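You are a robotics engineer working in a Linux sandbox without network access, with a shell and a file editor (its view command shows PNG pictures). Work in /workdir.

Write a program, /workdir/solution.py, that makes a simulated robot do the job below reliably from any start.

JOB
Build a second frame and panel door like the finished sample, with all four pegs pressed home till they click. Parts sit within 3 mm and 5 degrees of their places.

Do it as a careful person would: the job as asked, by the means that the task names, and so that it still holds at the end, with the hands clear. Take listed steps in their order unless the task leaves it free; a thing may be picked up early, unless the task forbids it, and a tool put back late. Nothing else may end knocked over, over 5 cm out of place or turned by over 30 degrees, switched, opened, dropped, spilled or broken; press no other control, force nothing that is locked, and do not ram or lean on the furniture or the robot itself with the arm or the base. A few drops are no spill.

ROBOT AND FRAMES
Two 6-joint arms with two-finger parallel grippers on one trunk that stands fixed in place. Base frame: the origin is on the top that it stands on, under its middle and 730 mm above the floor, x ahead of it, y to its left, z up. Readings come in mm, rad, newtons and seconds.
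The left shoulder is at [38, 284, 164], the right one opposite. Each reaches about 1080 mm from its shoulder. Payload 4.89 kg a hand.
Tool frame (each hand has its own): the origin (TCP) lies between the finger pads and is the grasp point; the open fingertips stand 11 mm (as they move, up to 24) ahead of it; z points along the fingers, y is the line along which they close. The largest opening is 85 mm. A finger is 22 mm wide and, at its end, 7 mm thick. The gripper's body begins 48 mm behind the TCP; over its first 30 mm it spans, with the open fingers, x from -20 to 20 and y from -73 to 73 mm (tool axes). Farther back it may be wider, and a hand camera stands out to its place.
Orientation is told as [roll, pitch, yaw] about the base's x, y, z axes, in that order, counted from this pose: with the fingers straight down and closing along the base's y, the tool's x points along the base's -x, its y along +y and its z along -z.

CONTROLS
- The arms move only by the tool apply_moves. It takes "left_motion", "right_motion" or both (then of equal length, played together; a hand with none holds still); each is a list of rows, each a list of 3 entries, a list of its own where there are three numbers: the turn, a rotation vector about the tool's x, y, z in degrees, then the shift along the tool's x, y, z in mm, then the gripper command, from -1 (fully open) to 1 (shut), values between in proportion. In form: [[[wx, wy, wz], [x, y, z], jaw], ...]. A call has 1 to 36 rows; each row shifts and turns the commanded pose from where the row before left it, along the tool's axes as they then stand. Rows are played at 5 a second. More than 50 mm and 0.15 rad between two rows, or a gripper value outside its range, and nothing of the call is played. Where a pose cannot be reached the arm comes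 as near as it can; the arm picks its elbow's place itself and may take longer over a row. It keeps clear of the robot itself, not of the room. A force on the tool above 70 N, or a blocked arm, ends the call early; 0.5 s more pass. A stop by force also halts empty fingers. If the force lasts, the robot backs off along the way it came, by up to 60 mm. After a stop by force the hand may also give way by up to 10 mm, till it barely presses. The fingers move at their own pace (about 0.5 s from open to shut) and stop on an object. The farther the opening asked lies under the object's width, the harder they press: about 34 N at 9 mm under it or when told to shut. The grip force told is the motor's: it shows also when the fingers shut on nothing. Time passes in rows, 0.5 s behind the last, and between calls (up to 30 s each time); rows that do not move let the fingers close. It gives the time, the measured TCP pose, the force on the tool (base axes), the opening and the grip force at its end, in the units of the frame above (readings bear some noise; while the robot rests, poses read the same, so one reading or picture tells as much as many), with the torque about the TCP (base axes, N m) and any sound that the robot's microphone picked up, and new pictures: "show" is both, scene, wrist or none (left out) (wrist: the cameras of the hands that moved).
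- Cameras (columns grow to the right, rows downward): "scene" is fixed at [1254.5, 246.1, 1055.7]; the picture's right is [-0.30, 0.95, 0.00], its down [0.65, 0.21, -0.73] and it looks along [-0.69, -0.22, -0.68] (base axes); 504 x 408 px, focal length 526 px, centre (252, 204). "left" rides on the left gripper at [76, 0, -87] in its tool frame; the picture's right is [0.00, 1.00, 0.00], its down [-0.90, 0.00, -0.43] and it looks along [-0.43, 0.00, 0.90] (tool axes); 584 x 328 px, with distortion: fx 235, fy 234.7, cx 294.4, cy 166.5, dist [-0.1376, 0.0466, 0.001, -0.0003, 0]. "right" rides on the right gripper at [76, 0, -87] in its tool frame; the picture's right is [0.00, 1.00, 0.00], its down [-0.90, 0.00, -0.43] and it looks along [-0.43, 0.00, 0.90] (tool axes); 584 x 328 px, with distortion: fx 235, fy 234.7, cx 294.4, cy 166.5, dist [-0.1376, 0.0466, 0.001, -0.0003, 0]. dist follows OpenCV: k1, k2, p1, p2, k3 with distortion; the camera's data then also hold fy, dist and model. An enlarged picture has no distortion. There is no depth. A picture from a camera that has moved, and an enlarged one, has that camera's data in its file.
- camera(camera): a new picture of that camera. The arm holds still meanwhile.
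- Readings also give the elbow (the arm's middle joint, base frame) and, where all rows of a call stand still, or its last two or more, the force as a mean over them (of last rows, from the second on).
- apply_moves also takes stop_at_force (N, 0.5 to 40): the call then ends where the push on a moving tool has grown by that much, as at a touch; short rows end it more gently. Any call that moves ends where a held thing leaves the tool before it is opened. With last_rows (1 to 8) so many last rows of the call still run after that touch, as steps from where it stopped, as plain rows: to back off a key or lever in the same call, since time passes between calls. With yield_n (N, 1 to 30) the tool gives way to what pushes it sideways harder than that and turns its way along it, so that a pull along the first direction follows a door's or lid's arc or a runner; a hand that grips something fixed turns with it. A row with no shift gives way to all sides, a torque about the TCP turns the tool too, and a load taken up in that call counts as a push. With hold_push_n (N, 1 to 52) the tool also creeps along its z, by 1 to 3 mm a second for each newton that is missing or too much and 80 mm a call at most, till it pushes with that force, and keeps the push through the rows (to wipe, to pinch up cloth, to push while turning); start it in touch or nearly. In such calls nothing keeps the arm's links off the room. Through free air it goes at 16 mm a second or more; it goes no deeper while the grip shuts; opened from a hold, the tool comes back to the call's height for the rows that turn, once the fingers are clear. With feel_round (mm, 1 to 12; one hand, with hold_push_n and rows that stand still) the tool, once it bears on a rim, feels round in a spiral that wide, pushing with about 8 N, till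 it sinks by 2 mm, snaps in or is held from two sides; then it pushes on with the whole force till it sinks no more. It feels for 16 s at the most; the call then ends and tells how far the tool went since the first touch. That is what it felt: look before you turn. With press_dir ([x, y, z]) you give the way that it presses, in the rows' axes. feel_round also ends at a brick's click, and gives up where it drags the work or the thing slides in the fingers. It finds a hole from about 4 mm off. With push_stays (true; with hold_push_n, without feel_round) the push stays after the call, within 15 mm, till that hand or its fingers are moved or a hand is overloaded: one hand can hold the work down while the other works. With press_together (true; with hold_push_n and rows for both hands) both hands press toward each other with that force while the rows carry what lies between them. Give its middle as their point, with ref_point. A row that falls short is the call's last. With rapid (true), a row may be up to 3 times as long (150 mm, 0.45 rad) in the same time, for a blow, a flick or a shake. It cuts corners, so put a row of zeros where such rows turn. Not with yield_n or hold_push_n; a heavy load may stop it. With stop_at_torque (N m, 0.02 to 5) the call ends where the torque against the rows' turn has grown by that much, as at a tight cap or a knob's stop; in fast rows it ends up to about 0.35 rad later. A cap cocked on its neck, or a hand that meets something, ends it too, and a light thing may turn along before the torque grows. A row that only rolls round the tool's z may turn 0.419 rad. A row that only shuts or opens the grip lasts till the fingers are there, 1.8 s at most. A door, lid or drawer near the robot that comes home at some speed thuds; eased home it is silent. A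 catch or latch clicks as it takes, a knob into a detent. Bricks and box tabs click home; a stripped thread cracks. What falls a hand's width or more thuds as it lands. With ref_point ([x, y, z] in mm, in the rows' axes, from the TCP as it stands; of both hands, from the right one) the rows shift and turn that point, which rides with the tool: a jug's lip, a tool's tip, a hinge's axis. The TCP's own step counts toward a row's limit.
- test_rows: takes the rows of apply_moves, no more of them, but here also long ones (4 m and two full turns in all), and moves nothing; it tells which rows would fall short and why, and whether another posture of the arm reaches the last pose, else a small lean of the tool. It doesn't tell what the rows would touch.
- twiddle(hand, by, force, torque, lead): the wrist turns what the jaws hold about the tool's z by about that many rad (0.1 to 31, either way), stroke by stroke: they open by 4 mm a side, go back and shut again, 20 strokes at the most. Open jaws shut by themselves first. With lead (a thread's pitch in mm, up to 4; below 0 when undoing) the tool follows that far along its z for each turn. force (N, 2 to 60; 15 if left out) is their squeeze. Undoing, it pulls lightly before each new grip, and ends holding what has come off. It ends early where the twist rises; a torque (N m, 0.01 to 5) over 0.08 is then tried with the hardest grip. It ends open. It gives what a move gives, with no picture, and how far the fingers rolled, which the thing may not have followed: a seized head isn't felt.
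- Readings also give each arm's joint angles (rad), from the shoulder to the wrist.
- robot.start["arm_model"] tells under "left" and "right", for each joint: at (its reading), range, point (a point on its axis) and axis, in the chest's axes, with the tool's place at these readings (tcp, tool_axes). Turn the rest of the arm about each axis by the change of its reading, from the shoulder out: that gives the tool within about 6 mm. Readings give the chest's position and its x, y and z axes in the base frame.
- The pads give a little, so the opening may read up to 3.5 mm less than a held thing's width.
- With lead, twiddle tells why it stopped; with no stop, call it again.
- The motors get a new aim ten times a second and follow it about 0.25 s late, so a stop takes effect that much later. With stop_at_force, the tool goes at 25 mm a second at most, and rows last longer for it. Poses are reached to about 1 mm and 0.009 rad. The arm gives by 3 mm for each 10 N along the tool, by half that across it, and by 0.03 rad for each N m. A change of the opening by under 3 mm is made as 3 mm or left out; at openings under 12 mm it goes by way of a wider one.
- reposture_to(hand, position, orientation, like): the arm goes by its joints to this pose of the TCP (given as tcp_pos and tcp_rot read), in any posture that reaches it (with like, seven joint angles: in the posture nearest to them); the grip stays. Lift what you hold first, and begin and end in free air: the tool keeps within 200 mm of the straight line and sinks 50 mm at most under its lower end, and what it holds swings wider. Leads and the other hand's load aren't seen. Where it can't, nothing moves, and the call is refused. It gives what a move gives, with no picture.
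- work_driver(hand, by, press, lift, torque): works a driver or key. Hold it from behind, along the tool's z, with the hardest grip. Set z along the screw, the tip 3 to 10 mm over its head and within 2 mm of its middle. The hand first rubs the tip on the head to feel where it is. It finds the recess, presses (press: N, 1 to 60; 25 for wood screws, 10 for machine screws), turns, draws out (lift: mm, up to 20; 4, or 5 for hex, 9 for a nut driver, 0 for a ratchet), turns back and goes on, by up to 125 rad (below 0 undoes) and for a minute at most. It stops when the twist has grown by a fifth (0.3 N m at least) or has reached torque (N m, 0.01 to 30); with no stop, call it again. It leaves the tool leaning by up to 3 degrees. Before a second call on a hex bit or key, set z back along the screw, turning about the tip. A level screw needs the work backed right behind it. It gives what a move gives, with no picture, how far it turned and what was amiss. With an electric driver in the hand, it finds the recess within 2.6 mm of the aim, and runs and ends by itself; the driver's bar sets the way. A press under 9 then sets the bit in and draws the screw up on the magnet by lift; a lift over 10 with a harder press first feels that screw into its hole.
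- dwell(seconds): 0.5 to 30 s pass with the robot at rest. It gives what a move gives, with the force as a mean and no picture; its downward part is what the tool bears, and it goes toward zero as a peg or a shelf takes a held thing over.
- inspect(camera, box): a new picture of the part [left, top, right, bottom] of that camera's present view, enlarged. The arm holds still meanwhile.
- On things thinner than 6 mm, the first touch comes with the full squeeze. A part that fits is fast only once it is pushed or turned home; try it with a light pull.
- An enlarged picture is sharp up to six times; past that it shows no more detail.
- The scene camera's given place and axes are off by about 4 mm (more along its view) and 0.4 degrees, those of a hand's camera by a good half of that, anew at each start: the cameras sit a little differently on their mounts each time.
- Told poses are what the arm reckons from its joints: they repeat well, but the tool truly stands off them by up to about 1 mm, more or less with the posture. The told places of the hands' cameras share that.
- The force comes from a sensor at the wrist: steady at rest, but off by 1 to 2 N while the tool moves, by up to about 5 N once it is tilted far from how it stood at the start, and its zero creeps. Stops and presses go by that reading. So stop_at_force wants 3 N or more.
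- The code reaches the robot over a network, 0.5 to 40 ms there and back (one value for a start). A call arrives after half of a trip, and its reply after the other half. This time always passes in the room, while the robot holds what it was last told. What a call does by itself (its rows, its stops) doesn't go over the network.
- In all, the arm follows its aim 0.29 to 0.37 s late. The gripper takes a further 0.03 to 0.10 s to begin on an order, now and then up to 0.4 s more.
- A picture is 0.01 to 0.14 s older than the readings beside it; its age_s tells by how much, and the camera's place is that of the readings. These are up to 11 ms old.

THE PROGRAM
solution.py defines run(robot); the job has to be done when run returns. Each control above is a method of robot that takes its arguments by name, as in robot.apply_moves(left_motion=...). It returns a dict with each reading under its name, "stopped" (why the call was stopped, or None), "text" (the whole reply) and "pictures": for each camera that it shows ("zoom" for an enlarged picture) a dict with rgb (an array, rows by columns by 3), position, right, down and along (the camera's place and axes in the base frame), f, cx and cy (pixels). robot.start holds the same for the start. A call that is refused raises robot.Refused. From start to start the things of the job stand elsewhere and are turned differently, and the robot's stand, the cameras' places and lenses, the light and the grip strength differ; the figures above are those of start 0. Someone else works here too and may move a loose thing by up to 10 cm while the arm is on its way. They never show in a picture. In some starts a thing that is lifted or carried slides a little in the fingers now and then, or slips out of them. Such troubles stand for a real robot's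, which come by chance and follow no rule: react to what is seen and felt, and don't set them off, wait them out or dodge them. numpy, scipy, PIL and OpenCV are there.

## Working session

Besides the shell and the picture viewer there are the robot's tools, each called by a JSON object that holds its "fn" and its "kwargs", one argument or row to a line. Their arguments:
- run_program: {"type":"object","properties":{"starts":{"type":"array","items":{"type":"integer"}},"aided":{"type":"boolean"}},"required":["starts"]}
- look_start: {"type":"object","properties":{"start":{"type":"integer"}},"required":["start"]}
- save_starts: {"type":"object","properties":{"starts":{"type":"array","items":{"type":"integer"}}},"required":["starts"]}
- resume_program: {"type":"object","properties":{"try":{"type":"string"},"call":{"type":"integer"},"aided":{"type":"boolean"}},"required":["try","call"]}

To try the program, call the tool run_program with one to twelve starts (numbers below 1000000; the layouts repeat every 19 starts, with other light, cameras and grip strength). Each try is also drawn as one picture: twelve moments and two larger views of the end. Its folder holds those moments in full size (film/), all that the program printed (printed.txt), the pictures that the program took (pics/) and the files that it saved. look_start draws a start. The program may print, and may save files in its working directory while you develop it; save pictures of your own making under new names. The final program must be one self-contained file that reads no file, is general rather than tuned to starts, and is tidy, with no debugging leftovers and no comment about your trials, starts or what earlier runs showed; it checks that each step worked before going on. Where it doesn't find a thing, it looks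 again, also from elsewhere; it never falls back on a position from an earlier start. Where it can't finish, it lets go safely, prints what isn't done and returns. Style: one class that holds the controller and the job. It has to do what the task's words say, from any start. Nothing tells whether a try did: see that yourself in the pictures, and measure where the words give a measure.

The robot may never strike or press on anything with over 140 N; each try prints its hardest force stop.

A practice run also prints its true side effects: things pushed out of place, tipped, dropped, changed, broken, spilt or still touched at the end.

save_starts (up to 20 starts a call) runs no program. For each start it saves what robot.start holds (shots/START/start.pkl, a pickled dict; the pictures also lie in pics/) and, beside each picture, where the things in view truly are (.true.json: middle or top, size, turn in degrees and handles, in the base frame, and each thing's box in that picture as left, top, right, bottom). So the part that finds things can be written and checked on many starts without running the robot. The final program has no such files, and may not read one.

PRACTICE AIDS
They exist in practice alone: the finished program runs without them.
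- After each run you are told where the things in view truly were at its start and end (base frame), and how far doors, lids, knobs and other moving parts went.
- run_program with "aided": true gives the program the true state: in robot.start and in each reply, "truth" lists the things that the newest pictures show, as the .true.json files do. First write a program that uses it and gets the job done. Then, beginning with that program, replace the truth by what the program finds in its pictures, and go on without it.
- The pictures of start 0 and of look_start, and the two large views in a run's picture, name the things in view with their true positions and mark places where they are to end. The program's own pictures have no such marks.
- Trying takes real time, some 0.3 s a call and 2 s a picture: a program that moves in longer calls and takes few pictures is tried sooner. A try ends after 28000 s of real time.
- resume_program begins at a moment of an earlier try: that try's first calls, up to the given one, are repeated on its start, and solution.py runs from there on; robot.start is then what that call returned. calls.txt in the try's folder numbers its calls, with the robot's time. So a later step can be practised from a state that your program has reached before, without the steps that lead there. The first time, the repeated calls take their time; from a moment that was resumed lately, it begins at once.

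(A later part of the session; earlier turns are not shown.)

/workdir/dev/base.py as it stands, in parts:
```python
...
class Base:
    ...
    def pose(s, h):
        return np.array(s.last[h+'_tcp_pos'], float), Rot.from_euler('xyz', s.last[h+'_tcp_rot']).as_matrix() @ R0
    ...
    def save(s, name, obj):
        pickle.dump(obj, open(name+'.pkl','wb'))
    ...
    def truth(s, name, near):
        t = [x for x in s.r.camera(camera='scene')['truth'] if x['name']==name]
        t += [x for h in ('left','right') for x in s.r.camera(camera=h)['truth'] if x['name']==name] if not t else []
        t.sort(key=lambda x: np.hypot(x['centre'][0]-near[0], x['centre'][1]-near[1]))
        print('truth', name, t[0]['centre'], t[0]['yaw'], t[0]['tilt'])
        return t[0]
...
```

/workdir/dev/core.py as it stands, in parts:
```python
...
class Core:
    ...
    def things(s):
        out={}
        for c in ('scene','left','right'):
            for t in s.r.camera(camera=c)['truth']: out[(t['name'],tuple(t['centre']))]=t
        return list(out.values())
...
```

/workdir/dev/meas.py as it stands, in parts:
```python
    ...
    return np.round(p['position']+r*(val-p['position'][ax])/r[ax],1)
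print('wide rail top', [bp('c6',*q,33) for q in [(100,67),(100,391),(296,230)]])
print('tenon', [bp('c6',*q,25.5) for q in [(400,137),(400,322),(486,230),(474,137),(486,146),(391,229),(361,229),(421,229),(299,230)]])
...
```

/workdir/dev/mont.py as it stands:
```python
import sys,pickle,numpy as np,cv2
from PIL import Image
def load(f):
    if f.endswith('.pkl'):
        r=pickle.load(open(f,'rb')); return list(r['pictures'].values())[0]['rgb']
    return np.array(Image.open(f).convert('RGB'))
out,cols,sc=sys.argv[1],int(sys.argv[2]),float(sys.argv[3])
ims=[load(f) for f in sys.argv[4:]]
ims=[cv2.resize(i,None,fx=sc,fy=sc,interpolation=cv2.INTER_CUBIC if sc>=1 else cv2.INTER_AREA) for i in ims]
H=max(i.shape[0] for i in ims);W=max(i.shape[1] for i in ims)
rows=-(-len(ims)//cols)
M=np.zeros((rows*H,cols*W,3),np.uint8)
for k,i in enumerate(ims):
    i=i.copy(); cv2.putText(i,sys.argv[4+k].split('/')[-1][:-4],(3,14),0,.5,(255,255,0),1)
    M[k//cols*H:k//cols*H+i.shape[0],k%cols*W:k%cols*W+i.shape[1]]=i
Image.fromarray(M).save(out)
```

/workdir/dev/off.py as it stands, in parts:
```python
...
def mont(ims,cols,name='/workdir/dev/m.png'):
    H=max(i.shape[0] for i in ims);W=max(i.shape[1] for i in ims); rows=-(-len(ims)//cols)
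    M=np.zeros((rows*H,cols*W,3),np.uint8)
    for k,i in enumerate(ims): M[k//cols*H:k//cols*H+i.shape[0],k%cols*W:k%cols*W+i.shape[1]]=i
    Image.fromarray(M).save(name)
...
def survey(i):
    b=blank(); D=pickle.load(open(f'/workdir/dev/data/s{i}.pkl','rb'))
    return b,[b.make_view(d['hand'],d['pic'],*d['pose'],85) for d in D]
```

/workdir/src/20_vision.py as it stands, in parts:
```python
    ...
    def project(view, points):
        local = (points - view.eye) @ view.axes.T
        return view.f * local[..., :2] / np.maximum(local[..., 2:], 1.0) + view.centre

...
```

View /workdir/start0/pics/000_scene.png

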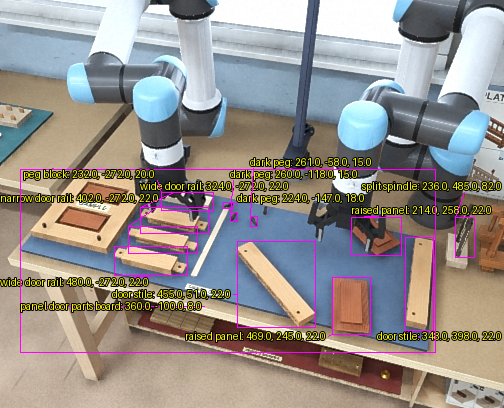

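```bash
cd /workdir && python3 -c "
import pickle,numpy as np
s=pickle.load(open('shots/0/start.pkl','rb'))
print(s.keys())
import json
print(json.dumps(s['arm_model'],default=lambda a:np.array(a).tolist()))
print(s['text'][:1500])
T=pickle.load(open('dev/data/truth.pkl','rb'))
for t in T[0]: print(t)
"
```

```text
dict_keys(['stopped', 'text', 't', 'left_tcp_pos', 'left_tcp_rot', 'left_wrist_force', 'left_moment', 'left_opening', 'left_gripper_force', 'left_joint angles', 'left_elbow', 'right_tcp_pos', 'right_tcp_rot', 'right_wrist_force', 'right_moment', 'right_opening', 'right_gripper_force', 'right_joint angles', 'right_elbow', 'chest position', 'chest axes', 'pictures', 'arm_model'])
{"left": {"at": [0.16354, 0.00454, 0.00017, 1.71636, 1.71985, 1.56992, 0.16424], "range": [[-2.96706, 2.96706], [-1.65806, 1.95477], [0.0, 0.0], [0.03491, 2.86234], [-1.15192, 4.76475], [-2.96706, 2.96706], [-3.05433, 3.05433]], "point": [[60.0, 420.0, 0.0], [37.5, 283.8, 0.0], [37.5, 283.8, 0.0], [60.7, 412.8, 425.0], [443.2, 349.7, 366.4], [422.5, 224.4, 366.4], [521.0, 208.0, 266.3]], "axis": [[0.0, 0.0, -1.0], [0.1628, 0.9867, 0.0], [0.0, 0.0, 0.0], [0.1628, 0.9867, 0.0], [-0.1628, -0.9867, 0.0], [0.9867, -0.1628, -0.001], [0.0012, 0.0007, 1.0]], "slides": [false, false, false, false, false, false, false], "tcp": [520.9, 207.9, 124.3], "tool_axes": [[-1.0, -0.0008, 0.0012], [-0.0008, 1.0, -0.0007], [-0.0012, -0.0007, -1.0]]}, "right": {"at": [0.26407, 0.10838, 0.0, 1.61076, 1.7195, 1.5708, 0.26424], "range": [[-2.96706, 2.96706], [-1.65806, 1.95477], [0.0, 0.0], [0.03491, 2.86234], [-1.15192, 4.76475], [-2.96706, 2.96706], [-3.05433, 3.05433]], "point": [[60.0, -420.0, 0.0], [24.0, -286.8, 0.0], [24.0, -286.8, 0.0], [102.6, -401.2, 422.5], [476.8, -300.0, 364.6], [443.7, -177.4, 364.6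], [540.2, -151.3, 264.6]], "axis": [[0.0, 0.0, 1.0], [-0.261, 0.9653, 0.0], [0.0, 0.0, 0.0], [-0.261, 0.9653, 0.0], [0.261, -0.9653, 0.0], [-0.9653, -0.261, -0.0004], [0.0004, 0.0001, -1.0]], "slides": [false, false, false, false, false, false, false], "tcp": [540.3, -151.3, 122.6], "tool_axes": [[-1.0, 0.0002, -0.0004], [0.0002, 1.0, 0.0001], [0.0004, 0.0001, -1.0]]}}
t: 0.0
left_tcp_pos: [520.7, 207.8, 288.1]
left_tcp_rot: [0.0, 0.002, 0.0]
left_wrist_force: [-0.1, -0.1, 0.2]
left_moment: [0.0, -0.02, 0.0]
left_opening: 85.2
left_gripper_force: 0.0
left_joint angles: [0.164, 0.005, 0.0, 1.716, 1.719, 1.569, 0.164]
left_elbow: [60.8, 413.1, 589.0]
right_tcp_pos: [540.1, -151.4, 286.6]
right_tcp_rot: [0.0, 0.0, 0.0]
right_wrist_force: [-0.2, -0.1, 0.3]
right_moment: [0.01, -0.02, 0.0]
right_opening: 85.2
right_gripper_force: 0.0
right_joint angles: [0.264, 0.108, 0.0, 1.611, 1.719, 1.571, 0.264]
right_elbow: [103.0, -401.0, 587.1]
chest position: [-0.1, 0.0, 164.1]
chest axes: [[1.0, 0.0, 0.0], [0.0, 1.0, 0.0], [0.0, 0.0, 1.0]]
{'name': 'door stile', 'centre': [348.0, 398.0, 22.0], 'size': [45.0, 272.0, 22.0], 'yaw': -90.0, 'tilt': 0, 'foot_top_z': [11.0, 33.0]}
{'name': 'narrow door rail', 'centre': [402.0, -272.0, 22.0], 'size': [194.0, 40.0, 22.0], 'yaw': 90.0, 'tilt': 0, 'foot_top_z': [11.0, 33.0]}
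{'name': 'wide door rail', 'centre': [480.0, -272.0, 22.0], 'size': [194.0, 45.0, 22.0], 'yaw': 90.0, 'tilt': 0, 'foot_top_z': [11.0, 33.0]}
{'name': 'wide door rail', 'centre': [324.0, -272.0, 22.0], 'size': [194.0, 45.0, 22.0], 'yaw': -90.0, 'tilt': 0, 'foot_top_z': [11.0, 33.0]}
{'name': 'raised panel', 'centre': [469.0, 245.0, 22.0], 'size': [152.0, 85.0, 22.0], 'yaw': -170.0, 'tilt': 0, 'foot_top_z': [11.0, 33.0]}
{'name': 'raised panel', 'centre': [214.0, 258.0, 22.0], 'size': [152.0, 85.0, 22.0], 'yaw': 47.0, 'tilt': 0, 'foot_top_z': [11.0, 33.0]}
{'name': 'dark peg', 'centre': [224.0, -147.0, 18.0], 'size': [10.0, 10.0, 33.0], 'yaw': -147.0, 'tilt': 100, 'foot_top_z': [9.0, 28.0]}
{'name': 'dark peg', 'centre': [209.0, -40.0, 15.0], 'size': [10.0, 10.0, 33.0], 'yaw': 114.0, 'tilt': 86, 'foot_top_z': [8.0, 23.0]}
{'name': 'dark peg', 'centre': [260.0, -118.0, 15.0], 'size': [10.0, 10.0, 33.0], 'yaw': -110.0, 'tilt': 86, 'foot_top_z': [8.0, 23.0]}
{'name': 'dark peg', 'centre': [261.0, -58.0, 15.0], 'size': [10.0, 10.0, 33.0], 'yaw': 119.0, 'tilt': 86, 'foot_top_z': [8.0, 23.0]}
{'name': 'door stile', 'centre': [455.0, 51.0, 22.0], 'size': [45.0, 272.0, 22.0], 'yaw': -40.0, 'tilt': 0, 'foot_top_z': [11.0, 33.0]}
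{'name': 'split spindle', 'centre': [236.0, 485.0, 82.0], 'size': [13.0, 13.0, 148.0], 'yaw': 90.0, 'tilt': 0, 'foot_top_z': [8.0, 156.0]}
{'name': 'top rail', 'centre': [225.0, 680.0, 166.0], 'size': [270.0, 26.0, 20.0], 'yaw': 90.0, 'tilt': 0, 'foot_top_z': [156.0, 176.0]}
{'name': 'finished sample door', 'centre': [348.0, -508.0, 29.0], 'size': [228.0, 272.0, 36.0], 'yaw': 90.0, 'tilt': 0, 'foot_top_z': [11.0, 47.0]}
{'name': 'split spindle', 'centre': [184.0, 485.0, 82.0], 'size': [13.0, 13.0, 148.0], 'yaw': -170.0, 'tilt': 0, 'foot_top_z': [8.0, 156.0]}
{'name': 'panel door parts board', 'centre': [360.0, -100.0, 8.0], 'size': [1060.0, 350.0, 16.0], 'yaw': 90.0, 'tilt': 0, 'foot_top_z': [0.0, 16.0]}
{'name': 'peg block', 'centre': [232.0, -272.0, 20.0], 'size': [150.0, 36.0, 18.0], 'yaw': 90.0, 'tilt': 0, 'foot_top_z': [11.0, 29.0]}
{'name': 'spindle block', 'centre': [210.0, 485.0, 11.0], 'size': [50.0, 100.0, 22.0], 'yaw': 90.0, 'tilt': 0, 'foot_top_z': [0.0, 22.0]}
{'name': 'spindle', 'centre': [225.0, 610.0, 96.0], 'size': [13.0, 13.0, 148.0], 'yaw': 90.0, 'tilt': 0, 'foot_top_z': [22.0, 170.0]}
{'name': 'spindle', 'centre': [225.0, 657.0, 96.0], 'size': [13.0, 13.0, 148.0], 'yaw': 90.0, 'tilt': 0, 'foot_top_z': [22.0, 170.0]}
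{'name': 'turned knob', 'centre': [225.0, 562.0, 193.0], 'size': [29.0, 29.0, 34.0], 'yaw': 90.0, 'tilt': 0, 'foot_top_z': [176.0, 210.0]}
```

```bash
cd /workdir && cat > dev/plan.py <<'E'
import pickle,numpy as np,cv2
from PIL import Image
T=pickle.load(open('dev/data/truth.pkl','rb'))
ims=[]
sc=.42
for i in range(19):
    im=np.full((int(640*sc),int(1400*sc),3),255,np.uint8)
    def P(x,y): return (int((y+700)*sc),int((x+10)*sc))
    for s in (420,-420): cv2.circle(im,P(60,s),int(75*sc),(0,0,0),1); cv2.circle(im,P(60,s),int(290*sc),(200,200,200),1)
    cv2.line(im,P(560,-700),P(560,700),(0,0,0),1)
    by=[t for t in T[i] if 'parts board' in t['name']][0]['centre'][1]
    for t in sorted(T[i],key=lambda t:-t['size'][0]*t['size'][1]):
        n=t['name']; c=np.array(t['centre']); L,W=t['size'][:2]; a=np.radians(t['yaw'])
        col=(120,120,255) if 'board' in n else (200,60,30) if 'raised' in n else (0,0,0) if 'dark' in n else (220,170,80) if 'door' in n else (150,150,150)
        if 'dark' in n:
            cv2.circle(im,P(*c[:2]),3,col,-1); continue
        R=np.array([[np.cos(a),-np.sin(a)],[np.sin(a),np.cos(a)]])
        pts=np.array([P(*(c[:2]+R@[x*L/2,y*W/2])) for x,y in((-1,-1),(1,-1),(1,1),(-1,1))])
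        if 'board' in n: cv2.polylines(im,[pts],True,col,1)
        else:
            cv2.fillConvexPoly(im,pts,col)
            if t['tilt']: cv2.putText(im,str(t['tilt']),P(*c[:2]),0,.4,(255,0,0),1)
    cv2.rectangle(im,P(224,by-40),P(496,by+188),(0,180,0),1)
    cv2.putText(im,str(i),(3,14),0,.5,(255,0,0),1); im[-1]=0; im[:,-1]=0
    ims.append(im)
ims+= [ims[0]*0]*2
Image.fromarray(np.vstack([np.hstack(ims[k:k+3]) for k in range(0,21,3)])).save('dev/plan.png')
E
python3 dev/plan.py
```

```text
(no output)
```

View /workdir/dev/plan.png

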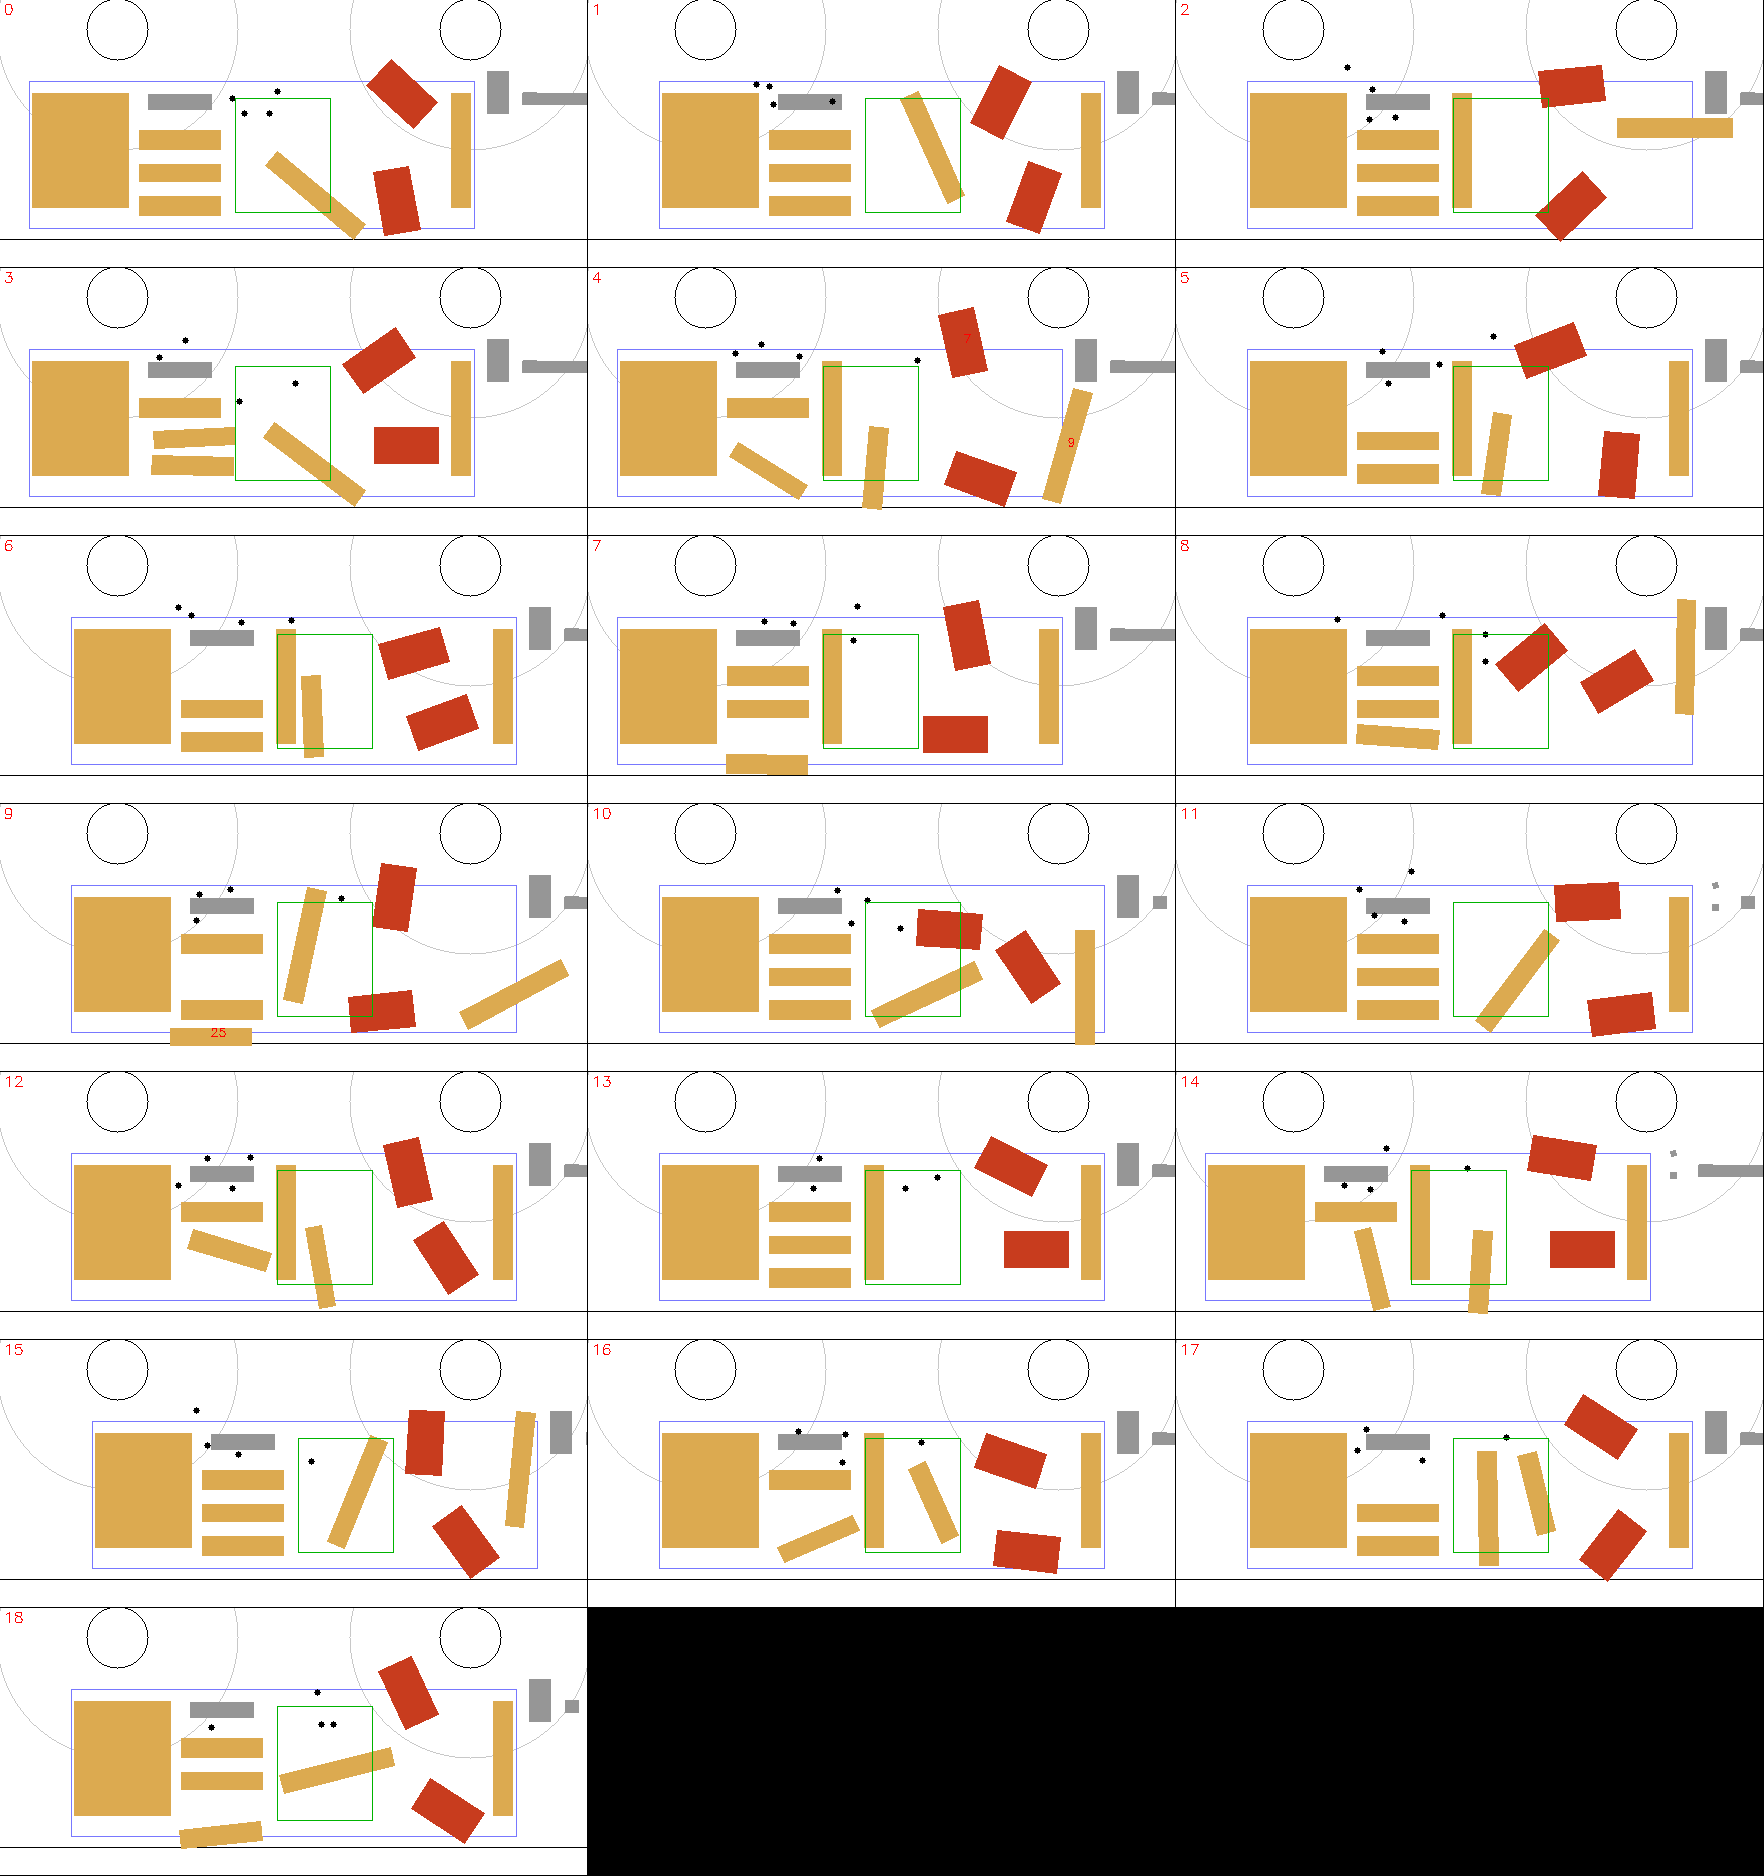

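```bash
cd /workdir && cat dev/pegs.py; ls runs/003_start0 runs/004_start0 runs/005_start13 runs/009_start11; cat > dev/v1.py <<'E'
import sys; sys.path.insert(0,'/workdir/dev')
from off import *
ims=[]
for i,k in ((0,1),(0,2),(3,1),(3,2),(14,0),(14,2)):
    b,V=survey(i); ims.append(np.clip(V[k].rgb,0,255).astype(np.uint8))
mont(ims,2)
E
python3 dev/v1.py
```

```text
import pickle,numpy as np,cv2
from PIL import Image
def ortho(p,x0,x1,y0,y1,z,res):
    X,Y=np.meshgrid(np.arange(x0,x1,res),np.arange(y0,y1,res),indexing='ij')
    d=np.stack([X,Y,0*X+z],-1)-p['position']
    w=d@p['along']
    return cv2.remap(p['rgb'],(p['f']*(d@p['right'])/w+p['cx']).astype('f4'),(p['f']*(d@p['down'])/w+p['cy']).astype('f4'),cv2.INTER_LINEAR)
ims=[];T={}
for i in range(19):
    D=pickle.load(open(f'dev/data/s{i}.pkl','rb'))
    tt={}
    for d in D:
        for t in d['truth']: tt[(t['name'],tuple(t['centre']))]=t
    T[i]=list(tt.values())
    by=[t for t in T[i] if 'block' in t['name'] and 'peg' in t['name']][0]['centre'][1]+172
    print(i,int(by),[(*map(int,t['centre']),int(t['yaw']),t['tilt']) for t in T[i] if t['name']=='dark peg'])
    a=ortho(D[1]['pic'],130,330,by-320,by+170,18,1.0); b=ortho(D[2]['pic'],130,330,by-320,by+170,18,1.0)
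    k=int(-175-(by-320)); im=np.hstack([a[:,:k],b[:,k:]]).copy()
    cv2.putText(im,str(i),(5,25),0,.8,(255,0,0),2); ims.append(im)
pickle.dump(T,open('dev/data/truth.pkl','wb'))
ims+= [ims[0]*0]*2
Image.fromarray(np.vstack([np.hstack(ims[r*3:r*3+3]) for r in range(7)])).save('dev/m.png')
print(sorted({(t['name'],tuple(t['size']),tuple(t['centre'])) for t in T[13] if not any(w in t['name'] for w in ('door','peg','panel'))}))
runs/003_start0:
a0.pkl
a1.pkl
a2.pkl
a3.pkl
a4.pkl
a5.pkl
a6.pkl
a7.pkl
b0.pkl
b1.pkl
b2.pkl
b3.pkl
b4.pkl
b5.pkl
calls.txt
film
film.png
pics
printed.txt
solution.py

runs/004_start0:
c0.pkl
c1.pkl
c2.pkl
c3.pkl
c4.pkl
c5.pkl
c6.pkl
c7.pkl
c8.pkl
c9.pkl
ca.pkl
calls.txt
cb.pkl
film
film.png
pics
printed.txt
solution.py

runs/005_start13:
calls.txt
film
film.png
pics
printed.txt
r324.pkl
r402.pkl
r480.pkl
rr324.pkl
rr402.pkl
rr480.pkl
solution.py

runs/009_start11:
calls.txt
end.pkl
film
film.png
p291.pkl
p404.pkl
pics
printed.txt
solution.py
st0.pkl
st1.pkl
```

View /workdir/dev/m.png

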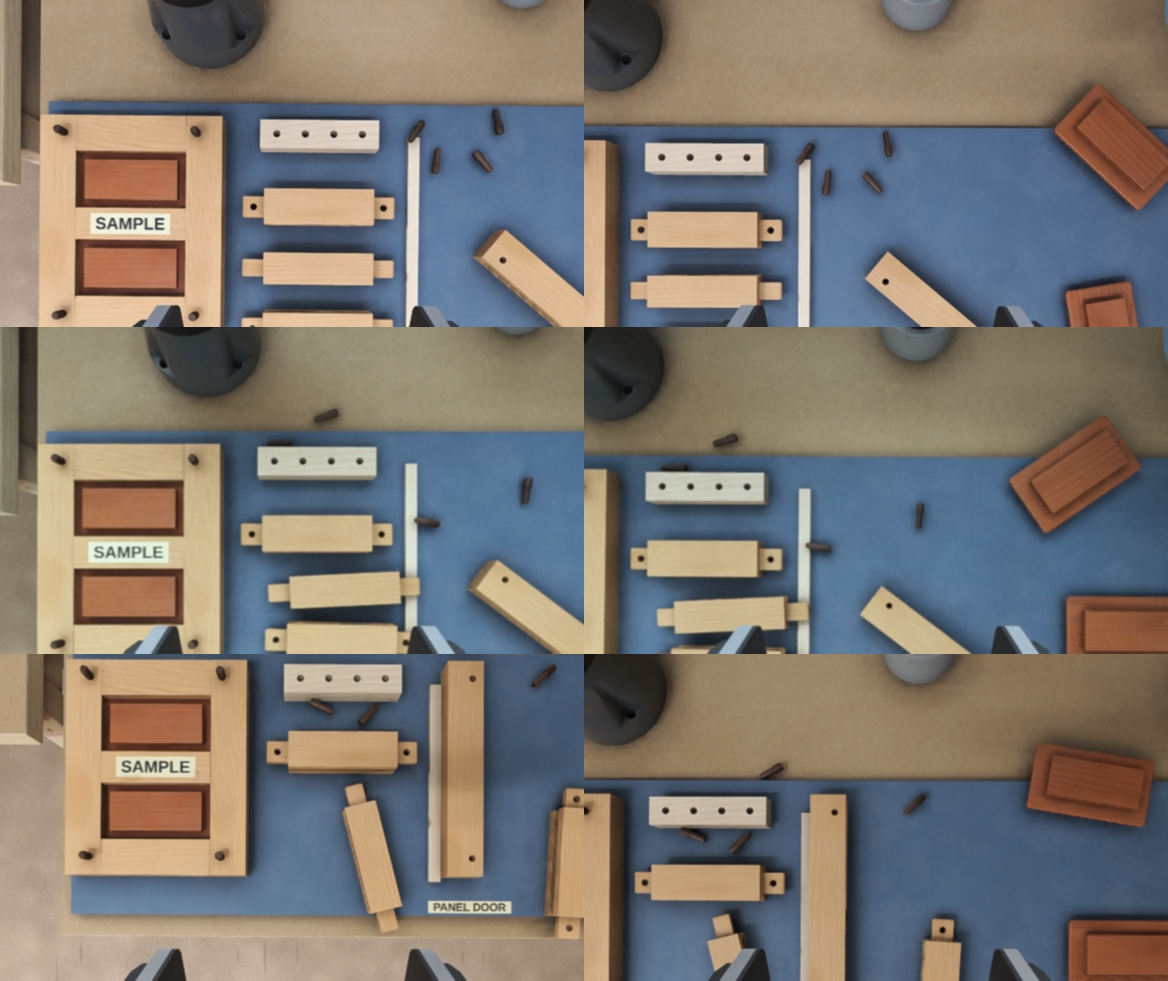

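```bash
cd /workdir && cat > dev/col2.py <<'E'
import sys; sys.path.insert(0,'/workdir/dev')
from off import *
T=pickle.load(open('/workdir/dev/data/truth.pkl','rb'))
for i in range(0,19,2):
    b,V=survey(i); out=[]
    for v in V[1:3]+V[6:7]:
        ref=np.percentile(v.log[...,2][v.clear>0],70)
        for nm in ('dark peg','raised panel'):
          for t in [t for t in T[i] if t['name']==nm][:2]:
            u=b.project(v,np.array(t['centre'])+[0,0,11*(nm!='dark peg')]).round().astype(int)
            if 8<u[0]<575 and 8<u[1]<300:
                P=v.log[u[1]-5:u[1]+6,u[0]-5:u[0]+6].reshape(-1,3); k=np.argsort(P[:,2])[:25]; m=P[k].mean(0)
                out.append('%s %.2f r%.2f w%.2f'%(nm[0],m[2]-ref,m[0]-m[1],m[0]-m[2]))
        out.append('[%.2f]'%ref)
    print(i,' | '.join(out))
import glob
r=pickle.load(open('runs/004_start0/c1.pkl','rb')); p=list(r['pictures'].values())[0]; print({k:(v.shape if k=='rgb' else v) for k,v in p.items()})
for f in sorted(glob.glob('runs/00[34]_start0/*.pkl')):
    r=pickle.load(open(f,'rb')); p=list(r['pictures'].values())[0]; print(f[-6:],list(r['pictures']),p['rgb'].shape,p['f'],p['cx'],p['cy'],np.round(p['along'],2),np.round(p['position']))
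E
python3 dev/col2.py
```

```text
0 d -1.05 r0.14 w0.16 | d -1.29 r0.11 w0.13 | [4.98] | d -1.21 r0.20 w0.27 | d -1.03 r0.14 w0.16 | r -0.95 r0.55 w0.94 | [4.95] | d -1.31 r0.13 w0.15 | d -1.09 r0.13 w0.14 | r -0.82 r0.52 w0.88 | [4.82]
2 d -1.00 r0.09 w0.12 | d -0.86 r0.10 w0.12 | [4.88] | d -0.98 r0.18 w0.25 | d -0.75 r0.13 w0.14 | r -0.89 r0.55 w0.95 | [4.88] | r -0.80 r0.52 w0.88 | [4.71]
4 d -1.37 r0.02 w-0.07 | d -1.32 r0.22 w0.38 | [5.08] | d -1.10 r-0.02 w-0.15 | d -1.64 r0.22 w0.38 | r -0.98 r0.54 w0.92 | [5.00] | r -0.75 r0.48 w0.76 | [5.05]
6 d -1.46 r0.09 w0.11 | d -1.85 r0.03 w0.01 | [4.82] | d -1.05 r0.14 w0.19 | d -1.45 r-0.05 w-0.12 | r -0.88 r0.54 w0.93 | [4.88] | d -1.04 r0.18 w0.29 | d -1.00 r0.11 w0.14 | r -0.72 r0.50 w0.87 | [4.70]
8 d -0.93 r0.10 w0.11 | d -1.14 r0.17 w0.28 | [5.29] | d -0.79 r0.13 w0.15 | d -0.93 r0.16 w0.27 | r -0.70 r0.46 w0.82 | [5.25] | d -0.87 r0.13 w0.15 | d -0.77 r0.14 w0.22 | r -0.69 r0.47 w0.84 | r -0.61 r0.44 w0.77 | [4.99]
10 d -0.97 r0.16 w0.20 | d -1.28 r0.13 w0.13 | [5.04] | d -1.11 r0.17 w0.23 | d -0.92 r0.15 w0.18 | r -0.74 r0.50 w0.92 | [4.97] | d -1.32 r0.18 w0.24 | d -1.04 r0.13 w0.17 | r -0.76 r0.50 w0.92 | r -0.66 r0.47 w0.84 | [4.86]
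12 d -1.09 r0.08 w0.08 | d -1.11 r0.08 w0.07 | [4.67] | d -1.05 r0.12 w0.16 | d -1.17 r0.13 w0.13 | r -0.86 r0.54 w0.91 | [4.58] | d -1.08 r-0.00 w-0.07 | r -0.77 r0.53 w0.89 | [4.53]
14 d -1.04 r0.21 w0.31 | d -1.27 r0.11 w0.15 | [4.83] | d -1.16 r0.15 w0.20 | d -1.47 r0.16 w0.24 | r -0.97 r0.55 w0.93 | [4.79] | r -0.62 r0.51 w0.87 | r -0.73 r0.52 w0.88 | [4.77]
16 d -1.02 r0.12 w0.10 | d -0.86 r0.11 w0.17 | [4.89] | d -0.80 r0.19 w0.26 | d -1.03 r0.11 w0.18 | [4.89] | d -0.97 r0.07 w0.04 | r -0.82 r0.52 w0.88 | [4.90]
18 d -0.77 r0.08 w0.17 | d -1.00 r0.08 w0.05 | [4.61] | d -0.86 r0.10 w0.13 | d -0.94 r0.04 w0.00 | r -1.03 r0.55 w0.91 | [4.61] | d -0.98 r0.17 w0.24 | r -0.95 r0.54 w0.89 | [4.56]
{'position': array([400.5, 170.6, 130.1]), 'right': array([-1.0e+00, -7.0e-04, -3.6e-03]), 'down': array([-0.0036,  0.3302,  0.9439]), 'along': array([ 6.000e-04,  9.439e-01, -3.302e-01]), 'f': 1127.6, 'cx': 547.1, 'cy': 343.6, 'age_s': 0.013, 'rgb': (327, 584, 3)}
a0.pkl ['right'] (328, 584, 3) 235.0 294.4 166.5 [ 0.01  0.   -1.  ] [ 398. -272.  411.]
a1.pkl ['zoom'] (327, 584, 3) 353.4 290.7 275.1 [ 0.01  0.   -1.  ] [ 398. -272.  411.]
a2.pkl ['right'] (328, 584, 3) 235.0 294.4 166.5 [-0.01  0.   -1.  ] [ 350. -509.  312.]
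a3.pkl ['zoom'] (327, 584, 3) 318.6 290.8 250.4 [-0.01  0.   -1.  ] [ 350. -509.  312.]
a4.pkl ['right'] (328, 584, 3) 235.0 294.4 166.5 [ 0.43 -0.   -0.9 ] [ 344. -272.  216.]
a5.pkl ['zoom'] (327, 584, 3) 495.7 290.3 383.4 [ 0.43 -0.   -0.9 ] [ 344. -273.  216.]
a6.pkl ['right'] (328, 584, 3) 235.0 294.4 166.5 [ 0.44  0.01 -0.9 ] [ 224. -101.  187.]
a7.pkl ['zoom'] (327, 584, 3) 639.7 289.9 427.0 [ 0.44  0.01 -0.9 ] [ 224. -101.  187.]
b0.pkl ['left'] (328, 584, 3) 235.0 294.4 166.5 [-0.45 -0.55 -0.71] [486. 128. 157.]
b1.pkl ['left'] (328, 584, 3) 235.0 294.4 166.5 [ 0.43  0.   -0.9 ] [394. 245. 187.]
b2.pkl ['left'] (328, 584, 3) 235.0 294.4 166.5 [ 0.    0.43 -0.9 ] [348. 322. 217.]
b3.pkl ['zoom'] (408, 504, 3) 1533.9 199.5 11.7 [-0.69 -0.22 -0.68] [1254.  246. 1056.]
b4.pkl ['zoom'] (408, 504, 3) 1894.8 547.2 92.4 [-0.69 -0.22 -0.68] [1254.  246. 1056.]
b5.pkl ['zoom'] (408, 504, 3) 1894.8 835.2 164.4 [-0.69 -0.22 -0.68] [1254.  246. 1056.]
c0.pkl ['zoom'] (327, 584, 3) 336.6 204.5 220.0 [ 0.    0.94 -0.33] [400. 171. 130.]
c1.pkl ['zoom'] (327, 584, 3) 1127.6 547.1 343.6 [ 0.    0.94 -0.33] [400. 171. 130.]
c2.pkl ['zoom'] (327, 584, 3) 1111.1 29.3 338.9 [ 0.    0.94 -0.33] [400. 171. 130.]
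c3.pkl ['zoom'] (327, 584, 3) 517.9 628.6 406.0 [ 0.    0.94 -0.33] [400. 171. 130.]
c4.pkl ['zoom'] (327, 584, 3) 897.7 285.2 371.2 [ 0.01 -0.94 -0.33] [399. -50. 110.]
c5.pkl ['zoom'] (327, 584, 3) 842.2 711.0 360.6 [ 0.   -0.94 -0.33] [399. -50. 110.]
c6.pkl ['zoom'] (327, 584, 3) 920.3 285.2 161.8 [-0.  0. -1.] [ 324. -192.  200.]
c7.pkl ['zoom'] (327, 584, 3) 851.4 285.4 -221.4 [-0.  0. -1.] [ 324. -192.  200.]
c8.pkl ['zoom'] (327, 584, 3) 1158.9 291.3 173.9 [ 0.01 -0.   -1.  ] [ 260. -118.  169.]
c9.pkl ['zoom'] (327, 584, 3) 340.9 289.7 165.7 [ 0.  0. -1.] [470. 244. 249.]
ca.pkl ['zoom'] (327, 584, 3) 798.0 298.7 169.2 [ 0. -0. -1.] [455. 400. 201.]
cb.pkl ['zoom'] (327, 584, 3) 341.3 293.2 165.7 [ 0.  0. -1.] [ 348. -509.  399.]
```

```bash
cd /workdir && python3 dev/mont.py dev/m.png 2 1 runs/004_start0/c{0,4,8,9}.pkl runs/005_start13/{r324,rr324}.pkl
```

```text
(no output)
```

View /workdir/dev/m.png

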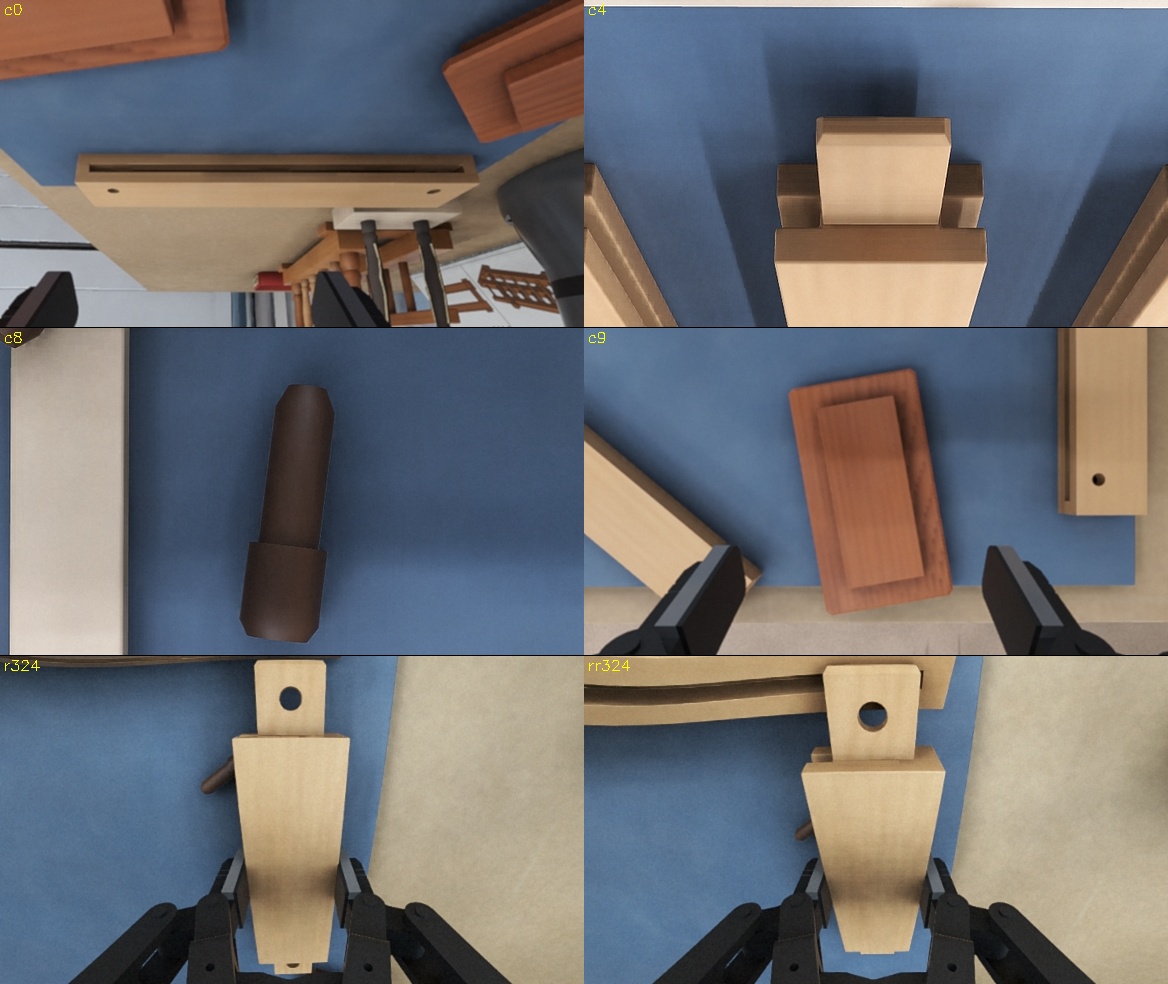

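```bash
cd /workdir && cp -r src dev/src_v0 && cat > src/00_head.py <<'E'
"""Builds a frame and panel door from loose parts, against the fence of the parts board.

One stile goes to the fence, three rails and two panels slide into it, the other stile closes the
frame, and four pegs are stood in the holes and pressed till they click. Things are found by
matching their edges in the pictures of the hand cameras.

Lengths are in mm, angles in degrees and forces in N, in the robot's base frame.
A part's own frame has x along its length, y across it (a single groove faces +y) and z up.
A peg's x runs from its head to its tip. A step that goes wrong raises RuntimeError.
"""
import itertools
import math
from types import SimpleNamespace

import cv2
import numpy as np
from scipy.spatial.transform import Rotation

HANDS = ("left", "right")
SIDE = {"left": 1, "right": -1}
UP = np.array([0.0, 0.0, 1.0])
FINGERS_DOWN = np.diag([-1.0, 1.0, -1.0])

BOARD_TOP = 11.0
PART_MID = 22.0
PART_TOP = 33.0
CLEAR_HEIGHT = 95.0     # a TCP this high passes over everything on the board, also with a load
ELBOW_LIMIT = -120.0    # the elbows stay ahead of this x, off the window behind the robot

# Each kind is a union of boxes about its middle (the jaws take the first), with holes (x, y, z of
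# the rim), its colour, and the height of its middle when it lies on the board.
KINDS = {
    "stile": dict(boxes=[(272, 45, 22)], holes=[(-113.5, 8.5, 11), (113.5, 8.5, 11)], tint="pine", mid=PART_MID),
    "wide rail": dict(boxes=[(138, 45, 22), (194, 27, 6)], holes=[(-83, 0, 3), (83, 0, 3)], tint="pine", mid=PART_MID),
    "narrow rail": dict(boxes=[(138, 40, 22), (194, 22, 6)], holes=[], tint="pine", mid=PART_MID),
    "panel": dict(boxes=[(117, 50, 22), (152, 85, 6)], holes=[], tint="red", mid=PART_MID),
    "peg": dict(boxes=[(33, 10, 10)], holes=[], tint="dark", mid=15.4),
    "sample": dict(boxes=[(272, 228, 22)], holes=[], tint="pine", mid=PART_MID),
    "block": dict(boxes=[(150, 36, 18)], holes=[(x, 0, 9) for x in (-54, -18, 18, 54)], tint="white", mid=20.0),
    "fence": dict(boxes=[(262, 15, 5)], holes=[], tint="white", mid=13.5),
    "board": dict(boxes=[(350, 1060, 11)], holes=[], tint="blue", mid=5.5),
}
WOODEN = ("stile", "wide rail", "narrow rail", "panel")
HOLE_RADIUS = 4.3
PEG_PROFILE = [(-16.5, 4.0), (-14.8, 5.0), (-4.5, 5.0), (-4.49, 4.0), (13.3, 4.0), (16.5, 2.4)]  # x, radius
FENCE_OFFSET = -48.0    # of the fence from the board's middle, along the board's y


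class DoorBuilder:
E
cat > src/10_geom.py <<'E'
    # ------------------------------------------------------------------ geometry

    @staticmethod
    def turned(yaw, pitch=0.0):
        """The rotation by pitch about y, then by yaw about z."""
        cy, sy = math.cos(math.radians(yaw)), math.sin(math.radians(yaw))
        cp, sp = math.cos(math.radians(pitch)), math.sin(math.radians(pitch))
        return np.array([[cy * cp, -sy, cy * sp], [sy * cp, cy, sy * sp], [-sp, 0.0, cp]])

    @staticmethod
    def wrap(angle, period=360.0):
        return (angle + period / 2) % period - period / 2

    @staticmethod
    def unit(vectors):
        return vectors / np.maximum(np.linalg.norm(vectors, axis=-1, keepdims=True), 1e-9)

    @staticmethod
    def angle_between(first, second):
        """The angle of the turn from one rotation to another."""
        return math.degrees(math.acos(min(1.0, max(-1.0, (np.sum(first * second) - 1) / 2))))

    @staticmethod
    def heading(part):
        return math.degrees(math.atan2(part.rot[1, 0], part.rot[0, 0]))

    @staticmethod
    def new_part(kind, pos, rot):
        return SimpleNamespace(kind=kind, pos=np.array(pos, float), rot=rot.copy(), support=0.0,
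                               fitted=False, sided=kind != "wide rail")

    def part_at(self, kind, xy, yaw):
        """A part of this kind lying flat on the board."""
        return self.new_part(kind, [xy[0], xy[1], KINDS[kind]["mid"]], self.turned(yaw))

    def beside(self, datum, kind, x, y, yaw):
        """A flat part whose place and heading are given in the frame of another."""
        return self.part_at(kind, datum.pos + datum.rot @ [x, y, 0], self.heading(datum) + yaw)

    def copy(self, part):
        return self.new_part(part.kind, part.pos, part.rot)

    @staticmethod
    def is_flat(part):
        return part.rot[2, 2] > 0.9998 and abs(part.pos[2] - KINDS[part.kind]["mid"]) < 2

    @staticmethod
    def boxes(parts):
        """(middle, axes, half sizes) of every box of these parts."""
        return [(p.pos, p.rot, np.array(size) / 2) for p in parts for size in KINDS[p.kind]["boxes"]]

    @staticmethod
    def corners(box):
        middle, rot, half = box
        return middle + (np.array(list(itertools.product((-1, 1), repeat=3))) * half) @ rot.T

    def extent(self, parts):
        return np.vstack([self.corners(box) for box in self.boxes(parts)])

    def footprint(self, part):
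        """Points that cover a part's middle plane."""
        grids = [np.stack(np.meshgrid(np.linspace(-length / 2, length / 2, length // 8 + 2),
                                      np.linspace(-width / 2, width / 2, width // 8 + 2), 0.0), -1).reshape(-1, 3)
                 for length, width, _ in KINDS[part.kind]["boxes"]]
        return part.pos + np.vstack(grids) @ part.rot.T

    @staticmethod
    def distance(points, boxes):
        """How far each point is from the nearest box; below zero inside one."""
        nearest = np.full(points.shape[:-1], 1e3)
        for middle, rot, half in boxes:
            beyond = np.abs((points - middle) @ rot) - half
            gap = np.linalg.norm(np.maximum(beyond, 0), axis=-1) + np.minimum(beyond.max(-1), 0)
            nearest = np.minimum(nearest, gap)
        return nearest

    @staticmethod
    def hidden(points, eye, boxes):
        """Which points a box hides from the eye."""
        covered = np.zeros(len(points), bool)
        for middle, rot, half in boxes:
            start = (eye - middle) @ rot
            ray = (points - eye) @ rot
            ray[np.abs(ray) < 1e-9] = 1e-9
            a, b = (-half - start) / ray, (half - start) / ray
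            enter, leave = np.minimum(a, b).max(1), np.maximum(a, b).min(1)
            covered |= (enter < leave) & (enter < 1) & (leave > 0)
        return covered

    @staticmethod
    def fingertip(opening):
        """How far the fingertips stand ahead of the TCP at this opening."""
        return math.sqrt(57.15 ** 2 - (opening / 2 - 5.2) ** 2) - 33.0

    def gripper_boxes(self, pos, rot, opening):
        """The pads, the links behind them and the gripper's body, for a hand at this pose."""
        tip, inner = self.fingertip(opening), opening / 2
        spans = [((-20, -40, -78), (20, 40, -48))]
        for side in (-1, 1):
            spans += [((-11, side * inner, tip - 38), (11, side * (inner + 7.5), tip)),
                      ((-13, side * inner, tip - 45), (13, side * (inner + 14), tip - 27)),
                      ((-19, side * max(inner - 6, 2), -60), (19, side * (inner + 31), tip - 40))]
        return [(pos + rot @ np.add(a, b) / 2, rot, np.abs(np.subtract(a, b)) / 2) for a, b in spans]
E
cat > src/20_vision.py <<'E'

    # ------------------------------------------------------------------ pictures

    def make_view(self, hand, picture, pos, rot, opening):
        """Wraps an enlarged picture: colour balanced on the blue board, with the gripper masked."""
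        rgb = cv2.GaussianBlur(picture["rgb"].astype(np.float32), (0, 0), 0.8)
        log = np.log(rgb + 6)
        blue = log[..., 2] - log[..., 0] > 0.2
        if blue.mean() > 0.2 and picture["f"] < 400:
            r, g, b = np.median(log[blue][::7], axis=0)
            self.balance[hand] = np.array([g - r - 0.24, 0.0, g - b + 0.22], np.float32)
        told = np.array([picture["right"], picture["down"], picture["along"]], float)
        view = SimpleNamespace(hand=hand, rgb=rgb, log=log + self.balance[hand], f=picture["f"],
                               centre=np.array([picture["cx"], picture["cy"]]) - 0.5,
                               told_eye=np.array(picture["position"], float) + self.bias[hand],
                               told_axes=Rotation.from_matrix(told).as_matrix(),
                               clear=np.ones(rgb.shape[:2], np.uint8))
        self.remount(view)
        margin = 1.0 if self.mount[hand].any() else 3.0
        for middle, axes, half in self.gripper_boxes(pos, rot, opening):
            self.fill(view.clear, view, self.corners((middle, axes, half + margin)), 0)
        return view

    def remount(self, view):
        """Applies the measured error of the camera's mount to the place that the robot told."""
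        shift, turn = np.split(self.mount[view.hand], 2)
        view.eye = view.told_eye + shift @ view.told_axes
        view.axes = Rotation.from_rotvec(turn).as_matrix().T @ view.told_axes

    @staticmethod
    def project(view, points):
        local = (points - view.eye) @ view.axes.T
        return view.f * local[..., :2] / np.maximum(local[..., 2:], 1.0) + view.centre

    def rays(self, view, pixels):
        flat = (pixels - view.centre) / view.f
        return self.unit(np.concatenate([flat, np.ones_like(flat[..., :1])], -1) @ view.axes)

    def on_plane(self, view, pixels, height):
        ray = self.rays(view, np.asarray(pixels, float))
        return view.eye + ray * (height - view.eye[2]) / np.minimum(ray[..., 2:], -0.01)

    @staticmethod
    def sample(image, pixels):
        pixels = pixels.astype(np.float32)
        if pixels.ndim == 2:
            return cv2.remap(image, pixels[None], None, cv2.INTER_LINEAR)[0]
        return cv2.remap(image, pixels, None, cv2.INTER_LINEAR)

    def fill(self, image, view, points, value):
        """Paints the convex outline of these points."""
        outline = np.clip(self.project(view, points), -8000, 8000)
        cv2.fillConvexPoly(image, cv2.convexHull(np.round(outline).astype(np.int32)), value)

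    def visible(self, view, points, others):
        """Which points lie in the picture, behind neither the gripper nor one of these things."""
        pixels = self.project(view, points)
        inside = np.all((pixels > 4) & (pixels < np.array(view.clear.shape[::-1]) - 5), axis=1)
        return inside & (self.sample(view.clear, pixels) > 0) & ~self.hidden(points, view.eye, self.boxes(others))

    @staticmethod
    def tinted(log, tint):
        """Where log colours have this tint, and a level that is higher inside such a thing than round it."""
        red, warm = log[..., 0] - log[..., 1], log[..., 0] - log[..., 2]
        if tint == "red":
            return red > 0.31, 1.5 * red
        if tint == "white":
            return (warm > -0.15) & (warm < 0.29), log[..., 2]
        if tint == "blue":
            return warm < -0.2, -warm
        return (warm > 0.14) & (red < 0.33), log[..., 0]

    # ------------------------------------------------------------------ matching edges

    def edge_table(self, kind):
        """Points along the edges of a kind, with their direction and the two faces that meet there."""
        if kind not in self.edge_tables:
            rows, axes = [], np.eye(3)
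            for size in KINDS[kind]["boxes"]:
                for i, j, k in ((0, 1, 2), (1, 0, 2)):
                    count = int(min(size[i] / 2.5, 30 + size[i] / 12))
                    for a, b in itertools.product((-1, 1), repeat=2):
                        base = (a * axes[j] + b * axes[k]) * size / 2
                        for t in np.linspace(3 - size[i] / 2, size[i] / 2 - 3, count):
                            rows.append((base + t * axes[i], axes[i], a * axes[j], b * axes[k], size))
            for hole in KINDS[kind]["holes"]:
                for angle in range(15, 360, 30):
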